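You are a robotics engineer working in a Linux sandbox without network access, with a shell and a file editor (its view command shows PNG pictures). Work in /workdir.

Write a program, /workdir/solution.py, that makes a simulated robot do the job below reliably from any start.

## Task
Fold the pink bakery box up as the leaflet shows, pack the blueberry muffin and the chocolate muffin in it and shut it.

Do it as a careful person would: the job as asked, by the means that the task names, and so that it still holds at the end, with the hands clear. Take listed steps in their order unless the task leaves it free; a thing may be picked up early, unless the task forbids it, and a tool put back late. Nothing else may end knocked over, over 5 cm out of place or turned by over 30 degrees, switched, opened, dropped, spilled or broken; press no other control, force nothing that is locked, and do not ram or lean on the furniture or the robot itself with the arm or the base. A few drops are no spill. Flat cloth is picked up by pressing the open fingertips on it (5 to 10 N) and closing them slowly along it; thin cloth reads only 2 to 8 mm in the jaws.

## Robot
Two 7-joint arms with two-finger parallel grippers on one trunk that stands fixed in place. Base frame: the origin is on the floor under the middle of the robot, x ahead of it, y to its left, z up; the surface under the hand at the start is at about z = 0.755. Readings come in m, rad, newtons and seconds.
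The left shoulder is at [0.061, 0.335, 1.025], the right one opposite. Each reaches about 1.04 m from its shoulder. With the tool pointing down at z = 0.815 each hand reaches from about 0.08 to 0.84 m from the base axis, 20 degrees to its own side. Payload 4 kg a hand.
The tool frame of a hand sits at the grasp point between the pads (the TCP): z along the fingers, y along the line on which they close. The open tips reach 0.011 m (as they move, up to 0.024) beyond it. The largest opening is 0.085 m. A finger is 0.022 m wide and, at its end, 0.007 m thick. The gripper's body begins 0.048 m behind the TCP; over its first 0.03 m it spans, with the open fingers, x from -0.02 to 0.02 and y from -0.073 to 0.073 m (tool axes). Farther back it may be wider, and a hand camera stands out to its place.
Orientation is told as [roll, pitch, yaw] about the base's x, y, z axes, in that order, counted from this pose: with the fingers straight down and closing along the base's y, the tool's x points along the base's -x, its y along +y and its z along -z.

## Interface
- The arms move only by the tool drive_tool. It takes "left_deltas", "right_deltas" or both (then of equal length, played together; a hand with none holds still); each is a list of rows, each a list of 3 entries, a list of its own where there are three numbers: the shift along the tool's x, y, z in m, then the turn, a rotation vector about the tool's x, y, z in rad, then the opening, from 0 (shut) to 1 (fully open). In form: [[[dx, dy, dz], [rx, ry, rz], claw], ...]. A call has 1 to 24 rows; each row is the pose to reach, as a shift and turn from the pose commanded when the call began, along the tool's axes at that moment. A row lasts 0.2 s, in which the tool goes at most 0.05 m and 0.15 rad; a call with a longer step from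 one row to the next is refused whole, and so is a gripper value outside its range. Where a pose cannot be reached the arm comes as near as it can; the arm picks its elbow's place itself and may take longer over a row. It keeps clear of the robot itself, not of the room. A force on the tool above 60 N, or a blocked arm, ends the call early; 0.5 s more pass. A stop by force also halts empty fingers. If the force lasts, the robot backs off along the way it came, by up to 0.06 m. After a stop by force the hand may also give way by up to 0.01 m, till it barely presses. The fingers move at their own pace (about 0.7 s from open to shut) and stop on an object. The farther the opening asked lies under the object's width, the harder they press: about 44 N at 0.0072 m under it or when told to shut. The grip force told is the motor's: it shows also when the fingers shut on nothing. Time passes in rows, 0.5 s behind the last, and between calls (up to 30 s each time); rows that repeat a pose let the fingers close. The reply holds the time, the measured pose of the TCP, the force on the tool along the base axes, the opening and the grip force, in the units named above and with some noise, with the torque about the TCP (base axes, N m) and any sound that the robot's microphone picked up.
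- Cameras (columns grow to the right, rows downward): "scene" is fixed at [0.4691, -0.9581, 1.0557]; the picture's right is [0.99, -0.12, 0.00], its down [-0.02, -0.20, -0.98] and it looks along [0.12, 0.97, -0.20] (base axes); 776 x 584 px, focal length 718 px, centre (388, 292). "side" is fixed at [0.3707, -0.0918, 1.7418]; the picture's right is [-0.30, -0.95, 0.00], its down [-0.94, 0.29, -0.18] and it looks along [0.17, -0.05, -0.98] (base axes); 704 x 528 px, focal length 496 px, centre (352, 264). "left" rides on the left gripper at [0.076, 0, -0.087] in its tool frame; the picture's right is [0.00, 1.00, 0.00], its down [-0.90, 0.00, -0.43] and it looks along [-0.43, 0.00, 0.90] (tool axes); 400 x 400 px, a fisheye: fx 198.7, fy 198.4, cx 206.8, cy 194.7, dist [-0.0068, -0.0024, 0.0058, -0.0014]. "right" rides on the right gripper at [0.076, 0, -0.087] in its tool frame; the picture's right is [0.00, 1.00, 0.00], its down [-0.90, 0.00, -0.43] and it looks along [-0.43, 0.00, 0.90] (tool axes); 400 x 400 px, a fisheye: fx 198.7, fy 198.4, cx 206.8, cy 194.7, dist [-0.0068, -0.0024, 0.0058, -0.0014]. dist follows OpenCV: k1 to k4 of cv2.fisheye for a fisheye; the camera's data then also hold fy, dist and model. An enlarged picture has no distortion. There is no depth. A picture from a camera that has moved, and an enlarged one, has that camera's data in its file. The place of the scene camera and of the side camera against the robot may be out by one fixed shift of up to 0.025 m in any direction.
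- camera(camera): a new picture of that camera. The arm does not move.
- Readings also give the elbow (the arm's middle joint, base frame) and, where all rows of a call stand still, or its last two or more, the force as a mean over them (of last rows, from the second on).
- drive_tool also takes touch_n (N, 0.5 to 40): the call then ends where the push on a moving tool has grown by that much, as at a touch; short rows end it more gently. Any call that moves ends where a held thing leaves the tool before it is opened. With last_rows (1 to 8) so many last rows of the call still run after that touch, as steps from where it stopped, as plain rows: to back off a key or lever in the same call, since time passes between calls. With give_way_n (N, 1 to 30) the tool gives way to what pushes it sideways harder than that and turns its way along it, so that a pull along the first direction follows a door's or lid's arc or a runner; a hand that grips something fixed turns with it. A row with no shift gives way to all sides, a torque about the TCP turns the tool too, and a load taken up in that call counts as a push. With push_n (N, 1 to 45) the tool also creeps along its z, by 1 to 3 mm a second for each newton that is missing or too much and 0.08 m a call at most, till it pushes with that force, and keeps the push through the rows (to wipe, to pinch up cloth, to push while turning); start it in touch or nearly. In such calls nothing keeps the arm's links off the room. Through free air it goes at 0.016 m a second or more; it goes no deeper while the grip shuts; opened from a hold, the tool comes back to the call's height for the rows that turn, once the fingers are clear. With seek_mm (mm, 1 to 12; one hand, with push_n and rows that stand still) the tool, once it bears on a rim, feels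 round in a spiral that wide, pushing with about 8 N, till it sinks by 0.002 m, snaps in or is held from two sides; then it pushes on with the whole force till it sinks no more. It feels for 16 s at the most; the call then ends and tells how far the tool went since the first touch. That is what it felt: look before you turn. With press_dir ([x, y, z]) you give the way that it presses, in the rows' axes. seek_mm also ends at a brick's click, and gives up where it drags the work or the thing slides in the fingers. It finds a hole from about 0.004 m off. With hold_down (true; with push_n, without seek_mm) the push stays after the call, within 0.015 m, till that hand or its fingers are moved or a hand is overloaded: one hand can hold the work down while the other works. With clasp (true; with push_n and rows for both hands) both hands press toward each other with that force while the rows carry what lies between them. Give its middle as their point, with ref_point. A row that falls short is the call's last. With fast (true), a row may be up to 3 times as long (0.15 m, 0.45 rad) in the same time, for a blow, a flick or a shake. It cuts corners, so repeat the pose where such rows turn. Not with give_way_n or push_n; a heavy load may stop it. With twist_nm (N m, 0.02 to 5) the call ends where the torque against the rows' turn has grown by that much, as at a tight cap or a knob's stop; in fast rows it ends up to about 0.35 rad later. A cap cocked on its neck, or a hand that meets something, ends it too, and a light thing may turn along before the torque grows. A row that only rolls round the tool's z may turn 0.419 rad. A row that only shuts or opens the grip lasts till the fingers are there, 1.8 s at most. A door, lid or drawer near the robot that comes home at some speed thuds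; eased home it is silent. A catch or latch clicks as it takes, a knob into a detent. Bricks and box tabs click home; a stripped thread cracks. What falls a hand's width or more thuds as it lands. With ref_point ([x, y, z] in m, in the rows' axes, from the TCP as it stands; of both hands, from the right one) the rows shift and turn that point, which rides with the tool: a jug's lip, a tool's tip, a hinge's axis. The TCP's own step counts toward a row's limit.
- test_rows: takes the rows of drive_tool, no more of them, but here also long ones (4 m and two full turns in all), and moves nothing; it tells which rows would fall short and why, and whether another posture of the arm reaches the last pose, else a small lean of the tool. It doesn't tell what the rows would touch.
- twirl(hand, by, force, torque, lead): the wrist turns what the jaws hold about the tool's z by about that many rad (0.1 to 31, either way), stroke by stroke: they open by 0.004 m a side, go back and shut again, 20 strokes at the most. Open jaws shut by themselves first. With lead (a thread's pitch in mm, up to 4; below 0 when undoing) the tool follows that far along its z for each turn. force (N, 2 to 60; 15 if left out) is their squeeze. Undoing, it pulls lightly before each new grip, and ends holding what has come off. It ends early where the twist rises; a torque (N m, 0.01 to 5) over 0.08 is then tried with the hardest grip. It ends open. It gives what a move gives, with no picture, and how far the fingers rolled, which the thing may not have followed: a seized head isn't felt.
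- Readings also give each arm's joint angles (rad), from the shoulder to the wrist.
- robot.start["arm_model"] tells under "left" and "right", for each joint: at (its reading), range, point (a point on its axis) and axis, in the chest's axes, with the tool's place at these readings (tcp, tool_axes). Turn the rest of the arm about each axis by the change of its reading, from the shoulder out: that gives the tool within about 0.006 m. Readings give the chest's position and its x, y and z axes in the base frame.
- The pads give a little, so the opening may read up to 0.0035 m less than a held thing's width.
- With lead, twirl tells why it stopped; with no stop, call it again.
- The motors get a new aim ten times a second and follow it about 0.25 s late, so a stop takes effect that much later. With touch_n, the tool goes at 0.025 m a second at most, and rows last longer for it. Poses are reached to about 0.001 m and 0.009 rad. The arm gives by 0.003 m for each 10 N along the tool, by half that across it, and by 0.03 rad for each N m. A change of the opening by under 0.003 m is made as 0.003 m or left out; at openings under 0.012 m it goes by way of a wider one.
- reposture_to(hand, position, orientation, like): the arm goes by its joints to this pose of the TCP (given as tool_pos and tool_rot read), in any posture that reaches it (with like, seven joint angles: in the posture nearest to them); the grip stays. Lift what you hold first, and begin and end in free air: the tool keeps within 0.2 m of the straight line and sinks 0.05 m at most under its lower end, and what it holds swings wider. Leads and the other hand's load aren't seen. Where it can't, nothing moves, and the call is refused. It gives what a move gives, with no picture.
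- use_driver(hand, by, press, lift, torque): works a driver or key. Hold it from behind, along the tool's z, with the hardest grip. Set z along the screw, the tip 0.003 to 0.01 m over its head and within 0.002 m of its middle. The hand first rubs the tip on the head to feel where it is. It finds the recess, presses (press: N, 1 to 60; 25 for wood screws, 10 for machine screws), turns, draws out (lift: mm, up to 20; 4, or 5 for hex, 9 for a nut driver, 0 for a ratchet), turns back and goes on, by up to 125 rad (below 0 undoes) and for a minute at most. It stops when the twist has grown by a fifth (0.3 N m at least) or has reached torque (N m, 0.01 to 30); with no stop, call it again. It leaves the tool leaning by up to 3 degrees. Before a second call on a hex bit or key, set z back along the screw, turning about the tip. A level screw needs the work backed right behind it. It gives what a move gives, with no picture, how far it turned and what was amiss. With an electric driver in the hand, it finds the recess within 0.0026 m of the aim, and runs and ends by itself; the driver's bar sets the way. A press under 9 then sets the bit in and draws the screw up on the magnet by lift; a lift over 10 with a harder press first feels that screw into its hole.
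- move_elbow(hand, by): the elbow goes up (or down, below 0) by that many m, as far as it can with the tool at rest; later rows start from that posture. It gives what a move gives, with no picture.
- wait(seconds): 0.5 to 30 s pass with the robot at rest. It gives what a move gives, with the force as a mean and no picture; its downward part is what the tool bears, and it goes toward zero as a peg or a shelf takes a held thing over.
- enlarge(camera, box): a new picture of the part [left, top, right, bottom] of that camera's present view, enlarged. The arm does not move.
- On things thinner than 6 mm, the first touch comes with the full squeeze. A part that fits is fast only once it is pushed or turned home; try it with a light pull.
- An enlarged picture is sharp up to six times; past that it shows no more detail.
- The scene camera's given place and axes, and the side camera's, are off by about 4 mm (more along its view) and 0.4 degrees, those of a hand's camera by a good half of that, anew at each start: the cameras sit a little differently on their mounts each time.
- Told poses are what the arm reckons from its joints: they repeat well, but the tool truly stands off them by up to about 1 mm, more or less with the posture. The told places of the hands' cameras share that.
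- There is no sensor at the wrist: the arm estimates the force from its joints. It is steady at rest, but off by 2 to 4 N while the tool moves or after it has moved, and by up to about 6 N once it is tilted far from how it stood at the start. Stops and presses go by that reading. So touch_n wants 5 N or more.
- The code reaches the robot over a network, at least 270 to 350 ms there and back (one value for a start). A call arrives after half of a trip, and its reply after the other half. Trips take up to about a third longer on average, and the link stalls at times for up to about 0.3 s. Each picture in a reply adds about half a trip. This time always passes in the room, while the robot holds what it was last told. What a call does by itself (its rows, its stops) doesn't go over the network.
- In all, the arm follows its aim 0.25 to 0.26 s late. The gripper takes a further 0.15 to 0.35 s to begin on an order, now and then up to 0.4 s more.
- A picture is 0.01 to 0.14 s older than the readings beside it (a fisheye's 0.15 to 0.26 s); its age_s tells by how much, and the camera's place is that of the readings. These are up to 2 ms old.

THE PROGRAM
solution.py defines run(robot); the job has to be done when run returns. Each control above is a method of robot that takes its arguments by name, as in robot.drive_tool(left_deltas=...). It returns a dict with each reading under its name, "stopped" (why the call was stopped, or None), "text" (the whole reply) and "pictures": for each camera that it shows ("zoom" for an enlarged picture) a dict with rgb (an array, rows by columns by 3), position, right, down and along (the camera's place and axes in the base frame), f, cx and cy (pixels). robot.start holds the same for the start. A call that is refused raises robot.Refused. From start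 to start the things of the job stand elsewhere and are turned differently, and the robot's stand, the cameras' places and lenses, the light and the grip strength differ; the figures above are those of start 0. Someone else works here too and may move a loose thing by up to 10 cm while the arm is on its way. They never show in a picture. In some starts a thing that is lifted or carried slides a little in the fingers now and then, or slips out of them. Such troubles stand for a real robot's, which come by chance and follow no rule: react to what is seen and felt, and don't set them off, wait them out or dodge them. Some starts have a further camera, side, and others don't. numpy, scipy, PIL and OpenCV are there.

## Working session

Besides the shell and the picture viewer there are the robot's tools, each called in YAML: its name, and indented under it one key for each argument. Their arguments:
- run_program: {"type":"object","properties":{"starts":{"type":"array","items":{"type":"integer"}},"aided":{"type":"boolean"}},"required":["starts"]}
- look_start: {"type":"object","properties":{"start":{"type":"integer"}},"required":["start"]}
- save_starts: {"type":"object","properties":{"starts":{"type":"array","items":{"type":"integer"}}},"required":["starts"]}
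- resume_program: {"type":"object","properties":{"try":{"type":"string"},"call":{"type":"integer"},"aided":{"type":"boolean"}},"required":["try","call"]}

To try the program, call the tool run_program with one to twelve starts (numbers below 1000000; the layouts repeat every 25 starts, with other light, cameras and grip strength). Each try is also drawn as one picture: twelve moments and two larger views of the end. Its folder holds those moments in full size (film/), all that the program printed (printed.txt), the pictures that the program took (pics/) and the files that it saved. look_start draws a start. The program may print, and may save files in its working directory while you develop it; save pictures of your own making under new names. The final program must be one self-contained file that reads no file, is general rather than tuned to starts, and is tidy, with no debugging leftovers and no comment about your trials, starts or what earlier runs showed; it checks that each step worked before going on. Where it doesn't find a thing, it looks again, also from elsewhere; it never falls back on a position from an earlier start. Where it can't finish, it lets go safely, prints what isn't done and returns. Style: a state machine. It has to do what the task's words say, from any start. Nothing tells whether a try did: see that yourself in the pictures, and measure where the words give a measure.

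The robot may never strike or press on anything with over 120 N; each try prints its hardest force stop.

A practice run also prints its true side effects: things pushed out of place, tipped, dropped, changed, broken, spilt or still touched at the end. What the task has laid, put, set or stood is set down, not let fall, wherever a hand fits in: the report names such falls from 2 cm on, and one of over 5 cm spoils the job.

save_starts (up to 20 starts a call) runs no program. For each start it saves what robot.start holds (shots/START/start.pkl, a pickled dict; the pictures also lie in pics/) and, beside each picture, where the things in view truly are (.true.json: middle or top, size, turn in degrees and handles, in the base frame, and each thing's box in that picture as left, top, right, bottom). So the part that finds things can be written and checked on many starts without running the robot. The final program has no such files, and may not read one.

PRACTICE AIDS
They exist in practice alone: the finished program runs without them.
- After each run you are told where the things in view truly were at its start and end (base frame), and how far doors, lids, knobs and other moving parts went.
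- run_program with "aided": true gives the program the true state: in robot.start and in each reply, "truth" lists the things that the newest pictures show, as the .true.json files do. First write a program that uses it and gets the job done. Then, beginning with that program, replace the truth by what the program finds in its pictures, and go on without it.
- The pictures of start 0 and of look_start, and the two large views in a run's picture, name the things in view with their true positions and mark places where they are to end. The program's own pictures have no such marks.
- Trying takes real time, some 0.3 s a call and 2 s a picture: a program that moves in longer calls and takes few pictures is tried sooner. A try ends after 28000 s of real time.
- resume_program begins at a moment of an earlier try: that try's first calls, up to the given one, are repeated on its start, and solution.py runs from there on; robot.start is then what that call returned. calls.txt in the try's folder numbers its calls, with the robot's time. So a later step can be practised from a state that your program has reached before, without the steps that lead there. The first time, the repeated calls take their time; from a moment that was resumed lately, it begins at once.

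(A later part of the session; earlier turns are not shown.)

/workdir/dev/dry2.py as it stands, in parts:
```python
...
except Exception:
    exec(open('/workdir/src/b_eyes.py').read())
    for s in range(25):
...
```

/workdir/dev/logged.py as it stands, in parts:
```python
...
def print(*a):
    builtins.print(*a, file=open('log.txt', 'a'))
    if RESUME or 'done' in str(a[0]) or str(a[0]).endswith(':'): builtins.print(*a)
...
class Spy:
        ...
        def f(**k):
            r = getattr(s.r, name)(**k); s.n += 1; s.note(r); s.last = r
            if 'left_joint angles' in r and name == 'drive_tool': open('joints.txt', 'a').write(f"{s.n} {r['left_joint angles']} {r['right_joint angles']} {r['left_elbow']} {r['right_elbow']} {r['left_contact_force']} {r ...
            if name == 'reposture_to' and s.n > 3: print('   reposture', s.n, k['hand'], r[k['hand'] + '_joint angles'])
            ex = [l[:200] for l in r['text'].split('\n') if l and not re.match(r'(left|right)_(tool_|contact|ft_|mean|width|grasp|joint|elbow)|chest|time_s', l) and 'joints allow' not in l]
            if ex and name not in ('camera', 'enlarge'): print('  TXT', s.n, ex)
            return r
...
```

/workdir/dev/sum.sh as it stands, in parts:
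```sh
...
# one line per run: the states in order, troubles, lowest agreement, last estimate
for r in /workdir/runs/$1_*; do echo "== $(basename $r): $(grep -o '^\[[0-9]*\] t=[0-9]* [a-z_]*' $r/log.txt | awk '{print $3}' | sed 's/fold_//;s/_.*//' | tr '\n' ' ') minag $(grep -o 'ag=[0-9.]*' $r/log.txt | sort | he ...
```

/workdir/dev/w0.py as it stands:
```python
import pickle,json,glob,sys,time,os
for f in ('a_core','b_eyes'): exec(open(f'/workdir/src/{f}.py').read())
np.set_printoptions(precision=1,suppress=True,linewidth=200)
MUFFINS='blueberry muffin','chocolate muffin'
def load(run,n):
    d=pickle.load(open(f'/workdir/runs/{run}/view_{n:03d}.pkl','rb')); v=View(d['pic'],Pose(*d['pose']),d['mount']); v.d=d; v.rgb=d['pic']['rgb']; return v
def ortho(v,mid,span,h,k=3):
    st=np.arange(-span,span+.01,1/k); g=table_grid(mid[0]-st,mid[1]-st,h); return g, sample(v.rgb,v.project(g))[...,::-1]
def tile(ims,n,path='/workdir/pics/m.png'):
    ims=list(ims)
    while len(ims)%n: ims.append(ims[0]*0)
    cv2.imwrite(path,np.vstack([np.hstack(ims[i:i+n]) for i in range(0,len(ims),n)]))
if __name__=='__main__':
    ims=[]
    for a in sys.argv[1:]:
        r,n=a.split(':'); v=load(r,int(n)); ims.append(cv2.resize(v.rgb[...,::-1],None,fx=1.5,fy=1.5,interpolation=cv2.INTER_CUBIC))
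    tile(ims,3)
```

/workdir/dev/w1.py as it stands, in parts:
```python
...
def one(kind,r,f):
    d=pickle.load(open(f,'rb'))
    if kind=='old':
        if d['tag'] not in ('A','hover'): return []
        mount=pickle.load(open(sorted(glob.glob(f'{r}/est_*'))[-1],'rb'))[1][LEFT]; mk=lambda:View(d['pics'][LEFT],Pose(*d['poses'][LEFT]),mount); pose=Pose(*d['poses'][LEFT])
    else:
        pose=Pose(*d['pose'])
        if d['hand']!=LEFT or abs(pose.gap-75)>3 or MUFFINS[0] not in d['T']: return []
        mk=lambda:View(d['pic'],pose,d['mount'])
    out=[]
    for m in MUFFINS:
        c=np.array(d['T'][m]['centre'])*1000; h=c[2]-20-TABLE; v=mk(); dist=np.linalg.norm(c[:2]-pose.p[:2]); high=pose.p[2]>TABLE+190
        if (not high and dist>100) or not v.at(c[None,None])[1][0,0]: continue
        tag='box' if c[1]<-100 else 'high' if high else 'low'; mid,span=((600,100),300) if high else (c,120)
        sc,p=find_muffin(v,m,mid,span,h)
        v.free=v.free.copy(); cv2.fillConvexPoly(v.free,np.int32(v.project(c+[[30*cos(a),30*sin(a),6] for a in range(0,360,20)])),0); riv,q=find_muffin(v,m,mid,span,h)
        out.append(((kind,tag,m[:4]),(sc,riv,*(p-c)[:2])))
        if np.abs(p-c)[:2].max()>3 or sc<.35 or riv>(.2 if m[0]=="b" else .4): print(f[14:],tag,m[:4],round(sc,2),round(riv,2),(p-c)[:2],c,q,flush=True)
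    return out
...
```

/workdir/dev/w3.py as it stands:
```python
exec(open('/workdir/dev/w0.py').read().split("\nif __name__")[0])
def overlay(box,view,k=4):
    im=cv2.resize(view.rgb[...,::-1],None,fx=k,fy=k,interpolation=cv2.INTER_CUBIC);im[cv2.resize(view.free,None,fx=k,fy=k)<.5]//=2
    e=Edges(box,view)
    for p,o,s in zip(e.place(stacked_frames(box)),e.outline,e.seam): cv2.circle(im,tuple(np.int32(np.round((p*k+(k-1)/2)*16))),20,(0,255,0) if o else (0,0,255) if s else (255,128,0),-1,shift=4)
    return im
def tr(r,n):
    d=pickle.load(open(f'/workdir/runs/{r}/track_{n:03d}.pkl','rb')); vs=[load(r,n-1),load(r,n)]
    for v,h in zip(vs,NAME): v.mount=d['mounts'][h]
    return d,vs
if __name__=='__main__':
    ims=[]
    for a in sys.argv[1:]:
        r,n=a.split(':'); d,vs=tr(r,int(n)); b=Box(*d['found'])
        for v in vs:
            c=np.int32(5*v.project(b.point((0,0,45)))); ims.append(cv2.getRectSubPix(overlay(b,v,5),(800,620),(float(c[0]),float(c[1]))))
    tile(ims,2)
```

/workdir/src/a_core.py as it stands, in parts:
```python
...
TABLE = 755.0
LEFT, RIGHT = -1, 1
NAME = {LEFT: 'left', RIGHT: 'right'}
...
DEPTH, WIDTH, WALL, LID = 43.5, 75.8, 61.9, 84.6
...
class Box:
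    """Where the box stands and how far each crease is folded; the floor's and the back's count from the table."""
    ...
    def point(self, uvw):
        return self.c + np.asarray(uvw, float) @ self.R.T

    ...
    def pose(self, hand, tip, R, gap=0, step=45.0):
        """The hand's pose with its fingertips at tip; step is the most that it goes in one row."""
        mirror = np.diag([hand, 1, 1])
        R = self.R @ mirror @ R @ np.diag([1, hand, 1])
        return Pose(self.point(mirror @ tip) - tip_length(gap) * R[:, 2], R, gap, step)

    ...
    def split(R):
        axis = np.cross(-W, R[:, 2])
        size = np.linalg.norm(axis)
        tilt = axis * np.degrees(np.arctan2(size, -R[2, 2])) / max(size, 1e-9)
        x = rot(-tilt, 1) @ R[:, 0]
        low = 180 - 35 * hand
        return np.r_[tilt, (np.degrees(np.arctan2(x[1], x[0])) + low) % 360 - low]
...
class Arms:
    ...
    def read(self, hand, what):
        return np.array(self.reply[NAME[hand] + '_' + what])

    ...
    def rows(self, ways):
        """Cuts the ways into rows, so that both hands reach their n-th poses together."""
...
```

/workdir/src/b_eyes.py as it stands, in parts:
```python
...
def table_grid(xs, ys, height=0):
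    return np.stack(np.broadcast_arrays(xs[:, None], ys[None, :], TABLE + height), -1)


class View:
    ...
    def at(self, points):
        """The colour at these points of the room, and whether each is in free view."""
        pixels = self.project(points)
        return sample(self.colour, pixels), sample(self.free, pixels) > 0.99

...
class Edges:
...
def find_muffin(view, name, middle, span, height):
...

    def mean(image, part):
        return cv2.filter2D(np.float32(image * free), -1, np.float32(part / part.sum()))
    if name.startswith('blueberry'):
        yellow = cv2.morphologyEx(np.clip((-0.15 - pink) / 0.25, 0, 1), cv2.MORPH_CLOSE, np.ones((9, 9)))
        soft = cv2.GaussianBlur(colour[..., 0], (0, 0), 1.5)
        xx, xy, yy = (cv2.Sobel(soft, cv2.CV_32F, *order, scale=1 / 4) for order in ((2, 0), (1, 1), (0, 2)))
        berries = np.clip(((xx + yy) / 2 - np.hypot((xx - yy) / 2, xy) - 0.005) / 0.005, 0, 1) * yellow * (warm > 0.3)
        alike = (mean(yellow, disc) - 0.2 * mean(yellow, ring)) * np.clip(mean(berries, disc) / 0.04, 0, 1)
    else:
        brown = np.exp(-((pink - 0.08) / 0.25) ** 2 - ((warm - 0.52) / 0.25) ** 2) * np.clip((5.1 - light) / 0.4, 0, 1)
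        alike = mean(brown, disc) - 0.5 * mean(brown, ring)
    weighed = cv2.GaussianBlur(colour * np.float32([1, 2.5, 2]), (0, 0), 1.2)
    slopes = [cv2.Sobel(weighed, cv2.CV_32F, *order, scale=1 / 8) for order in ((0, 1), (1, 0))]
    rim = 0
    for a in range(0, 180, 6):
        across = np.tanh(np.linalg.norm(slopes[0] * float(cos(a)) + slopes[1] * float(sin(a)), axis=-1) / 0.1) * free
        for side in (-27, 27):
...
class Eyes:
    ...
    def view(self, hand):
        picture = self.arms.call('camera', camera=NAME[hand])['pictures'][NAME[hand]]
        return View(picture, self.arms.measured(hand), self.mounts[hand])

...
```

```bash
cd /workdir && python3 - <<'EOF'
p='src/b_eyes.py'; s=open(p).read()
s=s.replace('''        alike = (mean(yellow, disc) - 0.2 * mean(yellow, ring)) * np.clip(mean(berries, disc) / 0.04, 0, 1)
''','''        studded = np.clip((mean(berries, disc) - 3 * mean(berries, radius > 27)) / 0.04, 0, 1)
        alike = (mean(yellow, disc) - 0.2 * mean(yellow, ring)) * studded
''')
open(p,'w').write(s)
s=open('dev/w1.py').read()
s=s.replace('''        if d['hand']!=LEFT or abs(pose.gap-75)>3 or MUFFINS[0] not in d['T']: return []
''','''        if d['hand']!=LEFT or abs(pose.gap-75)>3: return []
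        if MUFFINS[0] not in d['T']:
            k=int(r.split('start')[1])%25; T={t['name']:t for g in glob.glob(f'/workdir/shots/{k}/pics/*.true.json') for t in json.load(open(g))['things']}
            n=int(f[-7:-4]); packs=[int(l[1:l.index(']')]) for l in open(r+'/log.txt') if l.startswith('[') and ' pack ' in l]
            if packs and n>packs[0]: return []
            d['T']=T
''')
open('dev/w1.py','w').write(s)
EOF
python3 dev/w1.py
python3 - <<'EOF'
import glob,re
for r in sorted(glob.glob('/workdir/runs/05[089]_*')):
    L=[l for l in open(r+'/joints.txt')]; rows=[]
    for l in L:
        v=re.findall(r'\[([^]]*)\]',l); w=list(map(float,l.split(' W ')[1].split())); rows.append((int(l.split()[0]),eval(v[4]),eval(v[5]),w))
    out=[]
    for i,x in enumerate(rows):
        for h in (0,1):
            if 0.001<x[3][2*h]<0.003 and x[3][2-2*h]==0 and (rows[i-1][3][2*h]>0.004 or rows[i-1][3][2*h]==0) and i+5<len(rows) and all(0.001<y[3][2*h]<0.003 for y in rows[i:i+6]) and all(y[3][2-2*h]==0 for y in rows[i:i+5]):
                out.append(' '.join(f'{y[1+h][2]:.0f}' for y in rows[i:i+6]))
    print(r[14:],' | '.join(out))
EOF
```

```text
040_start0/look_104.pkl low blue 0.22 0.05 [24. -7.] [497.  79. 787.] [541.  58. 767.]
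043_start10/look_005.pkl high choc 0.62 0.41 [-1. -3.] [563. 205. 787.] [317.  80. 767.]
043_start15/look_005.pkl high blue 0.42 0.02 [-5. -1.] [573. 266. 787.] [526. 266. 767.]
043_start15/look_005.pkl high choc 0.61 0.28 [-4. -3.] [661. 219. 787.] [657.  62. 767.]
043_start18/look_005.pkl high choc 0.76 0.38 [ 2. -4.] [456. 199. 788.] [317.  81. 768.]
043_start23/look_116.pkl low blue 0.09 0.0 [17.  2.] [498. 259. 787.] [541. 270. 767.]
043_start23/look_141.pkl box blue 0.02 0.01 [5. 4.] [ 407. -134.  767.] [570. 278. 747.]
043_start23/look_141.pkl box choc 0.3 0.3 [-66.  41.] [ 482. -217.  777.] [ 416. -176.  757.]
048_start48/look_005.pkl high choc 0.47 0.42 [-1. -3.] [594. 230. 787.] [320.  83. 767.]
058_start3/view_131.pkl low blue 0.32 0.01 [2. 3.] [543. 160. 787.] [583. 170. 767.]
058_start3/view_006.pkl high blue 0.61 0.01 [4. 0.] [543. 160. 787.] [588. 134. 767.]
058_start3/view_008.pkl high blue 0.87 0.01 [4. 1.] [543. 160. 787.] [539. 209. 767.]
058_start5/view_107.pkl low blue 0.78 0.02 [1. 4.] [592. 144. 787.] [622. 185. 767.]
058_start6/view_006.pkl high blue 0.3 0.03 [-13.   5.] [686. 186. 787.] [638. 191. 767.]
058_start6/view_008.pkl high blue 0.37 0.05 [-5.  6.] [686. 186. 787.] [642. 212. 767.]
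058_start6/view_010.pkl high blue 0.46 0.04 [0. 5.] [686. 186. 787.] [563. 224. 767.]
059_start11/view_109.pkl low blue 0.89 0.0 [0. 4.] [472. 189. 787.] [568. 213. 767.]
059_start12/view_006.pkl high choc 0.23 0.23 [ -50. -123.] [485. 220. 787.] [435.  97. 767.]
059_start14/view_006.pkl high blue 0.63 0.1 [ 4. -1.] [572. 134. 788.] [555. 267. 768.]
059_start14/view_006.pkl high choc 0.77 0.23 [ 5. -1.] [579. 234. 787.] [595.  45. 767.]
059_start14/view_008.pkl high blue 0.7 0.05 [ 5. -1.] [572. 134. 788.] [557. 271. 768.]
059_start14/view_008.pkl high choc 0.7 0.16 [5. 0.] [579. 234. 787.] [595.  56. 767.]
059_start16/view_006.pkl high blue 0.48 0.04 [5. 1.] [530. 237. 787.] [581. 271. 767.]
059_start16/view_006.pkl high choc 0.68 0.17 [4. 0.] [468. 158. 788.] [766.  85. 768.]
059_start16/view_012.pkl high blue 0.5 0.04 [4. 1.] [530. 237. 787.] [516. 188. 767.]
059_start16/view_012.pkl high choc 0.68 0.18 [4. 0.] [468. 158. 788.] [766.  85. 768.]
059_start16/view_008.pkl high choc 0.57 0.13 [4. 0.] [468. 158. 788.] [541.  59. 768.]
059_start16/view_014.pkl high blue 0.41 0.08 [3. 7.] [530. 237. 787.] [454. 114. 767.]
059_start16/view_010.pkl high blue 0.31 0.09 [3. 0.] [530. 237. 787.] [575. 258. 767.]
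059_start16/view_014.pkl high choc 0.4 0.1 [ 5. -3.] [468. 158. 788.] [302.  -5. 768.]
059_start16/view_122.pkl low blue 0.4 0.07 [ 1. 12.] [530. 237. 787.] [514. 195. 767.]
059_start16/view_010.pkl high choc 0.59 0.15 [4. 1.] [468. 158. 788.] [835. 123. 768.]
059_start20/view_006.pkl high blue 0.47 0.04 [-4.  0.] [486. 162. 787.] [446. 168. 767.]
059_start26/view_006.pkl high blue 0.52 0.01 [3. 5.] [607. 192. 787.] [518. 249. 767.]
059_start26/view_006.pkl high choc 0.63 0.25 [5. 3.] [511. 221. 787.] [644.   9. 767.]
059_start26/view_008.pkl high blue 0.67 0.02 [1. 4.] [607. 192. 787.] [503. 265. 767.]
059_start26/view_008.pkl high choc 0.75 0.25 [2. 4.] [511. 221. 787.] [608. 112. 767.]
('new', 'box', 'blue') 5 mean [0.86 0.   1.   0.  ] sd [0.15 0.   0.63 0.63] min [ 0.58  0.    0.   -1.  ] max [0.98 0.   2.   1.  ]
('new', 'box', 'choc') 7 mean [0.7  0.2  0.86 0.14] sd [0.07 0.04 0.64 0.64] min [ 0.6   0.13  0.   -1.  ] max [0.82 0.26 2.   1.  ]
('new', 'high', 'blue') 35 mean [0.62 0.04 0.26 1.49] sd [0.17 0.04 3.3  2.22] min [  0.3   0.  -13.   -1. ] max [0.91 0.19 5.   7.  ]
('new', 'high', 'choc') 35 mean [ 0.7   0.21 -0.29 -2.89] sd [ 0.14  0.05  8.83 20.68] min [   0.23    0.1   -50.   -123.  ] max [0.88 0.3  5.   4.  ]
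('new', 'low', 'blue') 29 mean [0.72 0.02 0.83 1.76] sd [0.13 0.02 0.83 2.25] min [ 0.32  0.   -1.   -1.  ] max [ 0.89  0.11  2.   12.  ]
('new', 'low', 'choc') 21 mean [0.7  0.16 1.33 0.81] sd [0.12 0.04 0.94 1.05] min [ 0.5   0.07  0.   -2.  ] max [0.92 0.25 3.   3.  ]
('old', 'box', 'blue') 1 mean [0.02 0.01 5.   4.  ] sd [0. 0. 0. 0.] min [0.02 0.01 5.   4.  ] max [0.02 0.01 5.   4.  ]
('old', 'box', 'choc') 1 mean [  0.3   0.3 -66.   41. ] sd [0. 0. 0. 0.] min [  0.3   0.3 -66.   41. ] max [  0.3   0.3 -66.   41. ]
('old', 'high', 'blue') 30 mean [ 0.63  0.03  0.03 -0.7 ] sd [0.13 0.02 1.43 1.13] min [ 0.42  0.   -5.   -3.  ] max [0.89 0.07 2.   1.  ]
('old', 'high', 'choc') 30 mean [ 0.71  0.3  -0.07 -1.3 ] sd [0.11 0.06 1.44 1.16] min [ 0.44  0.2  -4.   -4.  ] max [0.85 0.42 2.   1.  ]
('old', 'low', 'blue') 21 mean [0.67 0.01 2.71 0.76] sd [0.18 0.01 5.91 1.97] min [ 0.09  0.    0.   -7.  ] max [ 0.83  0.05 24.    3.  ]
('old', 'low', 'choc') 16 mean [0.82 0.16 1.25 0.88] sd [0.08 0.05 0.83 0.78] min [ 0.55  0.07  0.   -1.  ] max [0.92 0.25 3.   2.  ]Traceback (most recent call last):
  File "<stdin>", line 5, in <module>
IndexError: list index out of range
```

```bash
cd /workdir && python3 - <<'EOF'
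p='src/b_eyes.py'; s=open(p).read()
s=s.replace('''        studded = np.clip((mean(berries, disc) - 3 * mean(berries, radius > 27)) / 0.04, 0, 1)
        alike = (mean(yellow, disc) - 0.2 * mean(yellow, ring)) * studded
''','''        studded = cv2.dilate(mean(berries, disc) - 2 * mean(berries, radius > 27), np.ones((9, 9)))
        alike = (mean(yellow, disc) - 0.2 * mean(yellow, ring)) * np.clip(studded / 0.04, 0, 1)
''')
open(p,'w').write(s)
EOF
sed -i 's/np.abs(p-c)\[:2\].max()>3 or sc<.35/np.abs(p-c)[:2].max()>(5 if high else 2.5) or sc<.42/' dev/w1.py; python3 dev/w1.py | grep -v choc
python3 - <<'EOF'
import glob,re
for r in sorted(glob.glob('/workdir/runs/05[89]_*')):
    L=[l for l in open(r+'/joints.txt')]; rows=[]
    for l in L:
        v=re.findall(r'\[([^]]*)\]',l); w=list(map(float,l.split(' W ')[1].split())); rows.append((int(l.split()[0]),eval(v[4]),eval(v[5]),w))
    out=[]
    for i,x in enumerate(rows):
        for h in (0,1):
            if 0.001<x[3][2*h]<0.003 and x[3][2-2*h]==0 and (rows[i-1][3][2*h]>0.004 or rows[i-1][3][2*h]==0) and i+5<len(rows) and all(0.001<y[3][2*h]<0.003 for y in rows[i:i+6]) and all(y[3][2-2*h]==0 for y in rows[i:i+5]):
                out.append(' '.join(f'{y[1+h][2]:.0f}' for y in rows[i:i+6]))
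    print(r[14:],' | '.join(out))
EOF
```

```text
040_start0/look_104.pkl low blue 0.23 0.08 [28. -9.] [497.  79. 787.] [555.  76. 767.]
043_start23/look_116.pkl low blue 0.1 0.0 [16.  1.] [498. 259. 787.] [542. 264. 767.]
043_start23/look_141.pkl box blue 0.02 0.02 [6. 0.] [ 407. -134.  767.] [575. 276. 747.]
050_start44/look_147.pkl low blue 0.61 0.01 [2. 3.] [532. 133. 787.] [605. 156. 767.]
058_start3/view_131.pkl low blue 0.4 0.01 [5. 2.] [543. 160. 787.] [585. 173. 767.]
058_start5/view_006.pkl high blue 0.64 0.24 [-1. -1.] [592. 144. 787.] [613. 266. 767.]
058_start5/view_008.pkl high blue 0.83 0.24 [-1. -1.] [592. 144. 787.] [610. 275. 767.]
058_start6/view_006.pkl high blue 0.4 0.04 [1. 3.] [686. 186. 787.] [558. 231. 767.]
059_start11/view_109.pkl low blue 0.89 0.0 [0. 4.] [472. 189. 787.] [578. 209. 767.]
059_start11/view_111.pkl low blue 0.84 0.01 [0. 3.] [472. 189. 787.] [592. 195. 767.]
059_start11/view_006.pkl high blue 0.37 0.03 [ 1. -1.] [472. 189. 787.] [614. 183. 767.]
059_start16/view_010.pkl high blue 0.32 0.1 [ 4. -1.] [530. 237. 787.] [574. 257. 767.]
059_start20/view_109.pkl low blue 0.84 0.01 [2. 3.] [486. 162. 787.] [578. 189. 767.]
('new', 'box', 'blue') 5 mean [0.86 0.   1.   0.  ] sd [0.15 0.   0.63 0.63] min [ 0.58  0.    0.   -1.  ] max [0.98 0.   2.   1.  ]
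('new', 'high', 'blue') 35 mean [0.64 0.05 0.8  0.94] sd [0.15 0.06 2.05 1.82] min [ 0.32  0.   -3.   -2.  ] max [0.91 0.24 5.   4.  ]
('new', 'low', 'blue') 29 mean [0.74 0.02 0.97 1.07] sd [0.11 0.03 1.07 1.17] min [ 0.4  0.   0.  -1. ] max [0.89 0.16 5.   4.  ]
('old', 'box', 'blue') 1 mean [0.02 0.02 6.   0.  ] sd [0. 0. 0. 0.] min [0.02 0.02 6.   0.  ] max [0.02 0.02 6.   0.  ]
('old', 'high', 'blue') 30 mean [ 0.65  0.03  0.03 -0.9 ] sd [0.1  0.02 1.11 1.27] min [ 0.47  0.   -2.   -3.  ] max [0.89 0.1  2.   1.  ]
('old', 'low', 'blue') 21 mean [0.68 0.02 2.95 0.62] sd [0.18 0.02 6.48 2.34] min [ 0.1  0.   0.  -9. ] max [ 0.83  0.08 28.    3.  ]
058_start3 -2 -2 -2 -2 -1 -0 | -0 -1 1 1 4 2
058_start5 1 -1 0 0 1 0 | 1 -1 0 1 2 2
058_start6 -1 -0 0 0 2 3 | 2 1 0 0 2 1
058_start8 -1 -2 -0 -1 1 4 | -1 -1 -0 0 4 0
059_start11 -0 -0 2 2 1 2 | -2 -3 -3 -2 0 -3
059_start12 -1 -1 -2 -2 1 -1 | -3 -3 -3 -3 0 1
059_start14 2 1 3 3 3 4 | 1 -0 -0 -0 -0 0
059_start16 -1 -1 0 0 -0 0 | 1 -0 1 1 1 2
059_start17 -0 -0 -1 -1 1 -0 | 4 -1 2 2 21 21 | 0 -1 0 0 1 2
059_start19 -1 -1 -1 -1 -2 -2 | 0 1 0 0 2 2
059_start20 2 1 1 1 2 2 | 0 0 -0 1 1 1
059_start21 0 0 0 0 3 3 | 0 0 -1 -1 1 -1
059_start24 -0 -1 -2 -2 -1 0 | 0 0 2 3 3 2
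059_start26 0 -2 -2 -2 -1 0 | 0 0 -1 -1 -1 1
```

```bash
cd /workdir && cat > dev/w4.py <<'EOF'
exec(open('/workdir/dev/w3.py').read().split("\nif __name__")[0])
def gap_depth(box, view, far):
    us, vs = np.arange(56, 78, 0.5), np.arange(-34, -10, 3.0)
    light = view.at(box.point(table_grid(far * us, vs, WALL - TABLE)))[0][..., 0].mean(1)
    return np.max(np.minimum(np.maximum.accumulate(light), np.maximum.accumulate(light[::-1])[::-1]) - light)
if __name__=='__main__':
  for r in sorted(glob.glob('/workdir/runs/0[5-9][0-9]_*')):
    if not os.path.exists(r+'/log.txt') or not glob.glob(r+'/track_*'): continue
    ns=[int(l[1:l.index(']')]) for l in open(r+'/log.txt') if l.startswith('[') and (' shut ' in l or ' press_home ' in l) and 'LOST' not in l]; out=[]
    for n in ns:
        d,vs=tr(r[14:],n); b=Box(*d['found']); out.append(f"{b.folds['lid']:.0f}: "+' '.join(f'{gap_depth(b,v,-h):.2f}' for v,h in zip(vs,NAME)))
    print(r[14:],' | '.join(out))
EOF
python3 dev/w4.py
```

```text
058_start3 90: 1.13 0.40
058_start5 90: 0.69 0.42
058_start6 93: 0.69 0.24
058_start8 90: 0.86 0.36
059_start11 91: 0.48 0.66
059_start12 85: 0.64 0.62 | 86: 0.62 0.61 | 90: 0.55 0.58
059_start14 98: 0.38 0.43
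059_start16 85: 0.79 0.44 | 87: 0.88 0.44 | 86: 0.87 0.42 | 86: 0.82 0.37 | 92: 0.72 0.41
059_start17 89: 0.75 0.19
059_start19 95: 0.60 0.23
059_start20 86: 0.40 0.42 | 85: 0.40 0.46 | 86: 0.41 0.47 | 85: 0.47 0.42 | 86: 0.44 0.46 | 86: 0.44 0.46 | 86: 0.46 0.46
059_start21 94: 0.40 0.37
059_start24 90: 0.92 0.64
059_start26 85: 0.44 0.53 | 85: 0.43 0.39 | 85: 0.54 0.50 | 85: 0.52 0.55 | 85: 0.53 0.41 | 89: 0.49 0.34
```

```bash
cd /workdir; ls; wc -l src/*.py dev/logged.py; cat mk.sh; cat src/a_core.py
```

```text
__pycache__
ck_back.pkl
ck_drag.pkl
ck_ear.pkl
ck_end.pkl
ck_front.pkl
ck_hold.pkl
ck_pinch.pkl
ck_prelift.pkl
ck_release.pkl
ck_roll.pkl
ck_scoop.pkl
dev
edge.py
geo.py
lg.sh
mk.sh
mont.py
pics
rect0.py
runs
shots
show_true.py
solution.py
src
src_bak_049
src_bak_057
start0
summ.py
t.py
top.py
top2.py
top3.py
  246 src/a_core.py
  387 src/b_eyes.py
  408 src/c_moves.py
  230 src/d_job.py
   67 dev/logged.py
 1338 total
#!/bin/bash
cd /workdir; cat "$@" > solution.py; python3 -m py_compile solution.py
"""Folds the pink bakery box, packs the two muffins in it and shuts it.

Lengths are in mm and angles in degrees. The box's own axes are u (to its right), v (to its back) and
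w (up), from the middle of its floor. A hand's poses are written for the right hand and mirrored for the
left one, so u always grows toward that hand's own side.
"""
import re
from collections import Counter, namedtuple

import cv2
import numpy as np
from scipy.spatial.transform import Rotation

TABLE = 755.0
LEFT, RIGHT = -1, 1
NAME = {LEFT: 'left', RIGHT: 'right'}
BOARD_TOP, CAP = 12, 26                     # heights of the board and of a muffin's widest part
OPEN = 85.3
U, V, W = np.eye(3)
Pose = namedtuple('Pose', 'p R gap step', defaults=[45.0])


class Trouble(Exception):
    """A step did not go as planned."""


# ---------------------------------------------------------------- geometry

def sin(a):
    return np.sin(np.radians(a))


def cos(a):
    return np.cos(np.radians(a))


def rot(axis, degrees):
    return Rotation.from_rotvec(np.radians(degrees) * np.asarray(axis, float)).as_matrix()


def turn(A, B):
    return Rotation.from_matrix(A.T @ B).as_rotvec()


def backward(a):
    """The direction that rises from the table toward the back by this angle."""
    return np.array([0, cos(a), sin(a)])


def outward(a):
    """The direction that rises from the table toward the side by this angle."""
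    return np.array([cos(a), 0, sin(a)])


def arc(u, v, radius, first, last, count):
    return [(u + radius * cos(a), v + radius * sin(a)) for a in np.linspace(first, last, count)]


HALF = 0.8                                  # half the card's thickness
DEPTH, WIDTH, WALL, LID = 43.5, 75.8, 61.9, 84.6
Panel = namedtuple('Panel', 'parent crease axis outline')


def blank():
    """The flat blank: each panel's parent, a point and the direction of its crease, and its outline."""
    def whole(half):
        return half + [(-u, v) for u, v in half[::-1]]
    ear = [(73.5, 45.7), (108.5, 45.7), (112.7, 50), (112.7, 88), (88, 103.2), (73.5, 104.2)]
    wing = [(67.6, 107.5), (76, 108.7), (85, 111.7), (94, 116.7), (103, 123.7), (112, 132.7),
            (121.5, 143.5), (121.5, 166.5), (67.6, 185.5)]
    panels = {
        'floor': Panel(None, (0, DEPTH), -U, whole([(WIDTH, -DEPTH), (WIDTH, DEPTH)])),
        'front': Panel('floor', (0, -DEPTH), -U, whole(arc(0, -105, 10.5, 75, 0, 4) + [(73.5, -105), (73.5, -DEPTH)])),
        'back': Panel('floor', (0, DEPTH), U, whole([(73.5, DEPTH), (73.5, 105.4)])),
        'lid': Panel('back', (0, 105.4), U, whole([(67.6, 105.4), (67.6, 190)])),
        'tuck': Panel('lid', (0, 190), U, whole([(63.5, 190)] + arc(43.5, 226, 20, 0, 90, 5)))}
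    for side, name in NAME.items():
        for part, parent, outline in (
                (' front ear', 'front', [(u, -v) for u, v in ear[::-1]]),
                (' back ear', 'back', ear),
                (' wing', 'lid', wing),
                (' outer', 'floor', [(WIDTH, -44.5), (137.7, -44.5), (137.7, 44.5), (WIDTH, 44.5)]),
                (' top', name + ' outer', [(137.7, -41.5), (142.6, -41.3), (142.6, 41.3), (137.7, 41.5)]),
                (' inner', name + ' top', [(142.6, -41.3), (203.2, -38.4), (203.2, 38.4), (142.6, 41.3)])):
            panels[name + part] = Panel(parent, (side * outline[0][0], 0), -side * V,
                                        [(side * u, v) for u, v in outline[::side]])
    return panels


PANELS = blank()


class Box:
    """Where the box stands and how far each crease is folded; the floor's and the back's count from the table."""

    def __init__(self, x, y, yaw, folds=None):
        self.x, self.y, self.yaw = x, y, yaw
        self.c, self.R = np.array([x, y, TABLE]), rot(W, yaw)
        self.folds = {**dict.fromkeys(PANELS, 0.0), **(folds or {})}

    def folded(self, folds):
        return Box(self.x, self.y, self.yaw, {**self.folds, **folds})

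    def rolled(self, hand):
        outer, top, inner = (self.folds[NAME[hand] + part] for part in (' outer', ' top', ' inner'))
        return outer > 80 and top + inner > 165

    def point(self, uvw):
        return self.c + np.asarray(uvw, float) @ self.R.T

    def local(self, xyz):
        return (xyz - self.c) @ self.R

    def pose(self, hand, tip, R, gap=0, step=45.0):
        """The hand's pose with its fingertips at tip; step is the most that it goes in one row."""
        mirror = np.diag([hand, 1, 1])
        R = self.R @ mirror @ R @ np.diag([1, hand, 1])
        return Pose(self.point(mirror @ tip) - tip_length(gap) * R[:, 2], R, gap, step)

    def frames(self):
        """For each panel the turn and shift that take its points from the flat blank into the room."""
        frames = {None: (self.R, self.c + HALF * W)}
        for name, panel in PANELS.items():
            R, shift = frames[panel.parent]
            angle = self.folds[name] + (self.folds['floor'] if name == 'back' else 0)
            fold, crease = rot(panel.axis, angle), np.array([*panel.crease, 0])
            frames[name] = R @ fold, shift + R @ (crease - fold @ crease)
        return frames


def tip_length(gap):
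    """How far the fingertips reach beyond the grasp point at this opening."""
    return np.sqrt(57.5 ** 2 - (gap / 2 - 5.7) ** 2) - 33.6


def attitude(out=0, front=0, camera=180):
    """A hand that leans out to its side and to the front; its camera is outside at 0 and in front at 270."""
    return rot(U, front) @ rot(V, out) @ rot(W, camera) @ np.diag([1.0, -1, -1])


FINGER = np.array([(side * x, y, z) for x, y, z in ((11, 0, 0), (11, 7, 0), (7.5, 13.5, -6)) for side in (-1, 1)])


def clear_of(point, normal, R, sides=(-1, 1)):
    """Where the fingertip is when these fingers just bear on the panel through point."""
    corners = np.vstack([FINGER * (1, side, 1) for side in sides]) @ R.T
    return point + normal * (HALF - (corners @ normal).min())


# ---------------------------------------------------------------- the arms

def blend(A, B, share, hand):
    """An attitude between A and B, rolling the way round that the wrist allows."""
    def split(R):
        axis = np.cross(-W, R[:, 2])
        size = np.linalg.norm(axis)
        tilt = axis * np.degrees(np.arctan2(size, -R[2, 2])) / max(size, 1e-9)
        x = rot(-tilt, 1) @ R[:, 0]
        low = 180 - 35 * hand
        return np.r_[tilt, (np.degrees(np.arctan2(x[1], x[0])) + low) % 360 - low]
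    mix = split(A) + share * (split(B) - split(A))
    return rot(mix[:3], 1) @ attitude(camera=mix[3])


class Arms:
    """Drives both hands through lists of poses and keeps the newest readings."""

    def __init__(self, robot):
        self.robot, self.reply, self.clicks = robot, robot.start, 0
        self.aim = {hand: self.measured(hand) for hand in NAME}

    def read(self, hand, what):
        return np.array(self.reply[NAME[hand] + '_' + what])

    def measured(self, hand):
        R = Rotation.from_euler('xyz', self.read(hand, 'tool_rot')).as_matrix() @ attitude()
        return Pose(1000 * self.read(hand, 'tool_pos'), R, min(OPEN, 1000 * float(self.read(hand, 'width'))))

    def call(self, name, **arguments):
        try:
            reply = getattr(self.robot, name)(**arguments)
        except self.robot.Refused as refusal:
            raise Trouble(str(refusal))
        self.reply = {**self.reply, **reply}
        self.clicks += bool(re.search('heard:.*click', reply['text']))
        return reply

    def reposture(self, hand, pose, joints):
        angles = Rotation.from_matrix(pose.R @ attitude().T).as_euler('xyz')
        stopped = self.call('reposture_to', hand=NAME[hand], position=(pose.p / 1000).tolist(),
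                            orientation=angles.tolist(), like=joints)['stopped']
        self.aim[hand] = self.measured(hand) if stopped else pose._replace(gap=self.aim[hand].gap)

    def rows(self, ways):
        """Cuts the ways into rows, so that both hands reach their n-th poses together."""
        rows = {hand: [] for hand in ways}
        here = {hand: self.aim[hand] for hand in ways}
        for i in range(max(map(len, ways.values()))):
            goal = {hand: way[min(i, len(way) - 1)] for hand, way in ways.items()}
            count = 1
            for hand, b in goal.items():
                a = here[hand]
                turns = [blend(a.R, b.R, f, hand) for f in np.linspace(0, 1, 9)]
                angle = 8 * max(np.linalg.norm(turn(P, Q)) for P, Q in zip(turns, turns[1:]))
                count = max(count, np.linalg.norm(b.p - a.p) / b.step, angle / 0.14, abs(b.gap - a.gap) / 25)
            count = int(np.ceil(count))
            for hand, b in goal.items():
                a = here[hand]
                rows[hand] += [Pose(a.p + f * (b.p - a.p), blend(a.R, b.R, f, hand), a.gap + f * (b.gap - a.gap))
                               for f in np.arange(1, count + 1) / count]
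            here = goal
        return rows

    def go(self, ways, check=None, **options):
        """Plays the ways; a hand that is stopped or falls short raises Trouble. A lost hold calls check and goes on."""
        rows = self.rows({hand: way if isinstance(way, list) else [way] for hand, way in ways.items()})
        while any(rows.values()):
            deltas = {}
            for hand, way in rows.items():
                a = self.aim[hand]
                deltas[NAME[hand] + '_deltas'] = [
                    [(a.R.T @ (b.p - a.p) / 1000).tolist(), turn(a.R, b.R).tolist(), float(np.clip(b.gap / OPEN, 0, 1))]
                    for b in way[:24]]
            reply = self.call('drive_tool', **deltas, **options)
            row = re.search(r'stopped in row (\d+)', reply['text'])
            done = int(row.group(1)) if row else 24
            reached = {hand: way[:done][-1] for hand, way in rows.items()}
            for hand, pose in reached.items():
                here = self.measured(hand)
                short = NAME[hand] + ' hand out of reach' in reply['text'] and np.linalg.norm(here.p - pose.p) > 2
                self.aim[hand] = here._replace(gap=pose.gap) if reply['stopped'] or short else pose
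            if reply['stopped'] and 'left the tool' not in reply['stopped']:
                raise Trouble(reply['stopped'])
            if reply['stopped']:
                if check:
                    check()
                rows = self.rows({hand: way[done - 1:] if done < len(way) else way[-1:] for hand, way in rows.items()})
            elif any(np.linalg.norm(self.aim[hand].p - pose.p) > 12 for hand, pose in reached.items()):
                raise Trouble('a hand fell short')
            else:
                rows = {hand: way[24:] for hand, way in rows.items()}

    def grip(self, hand, gap):
        """Moves only the fingers, waits for them and tells the opening that they reach."""
        self.go({hand: [self.aim[hand]._replace(gap=gap)] * 4})
        return self.measured(hand).gap
```

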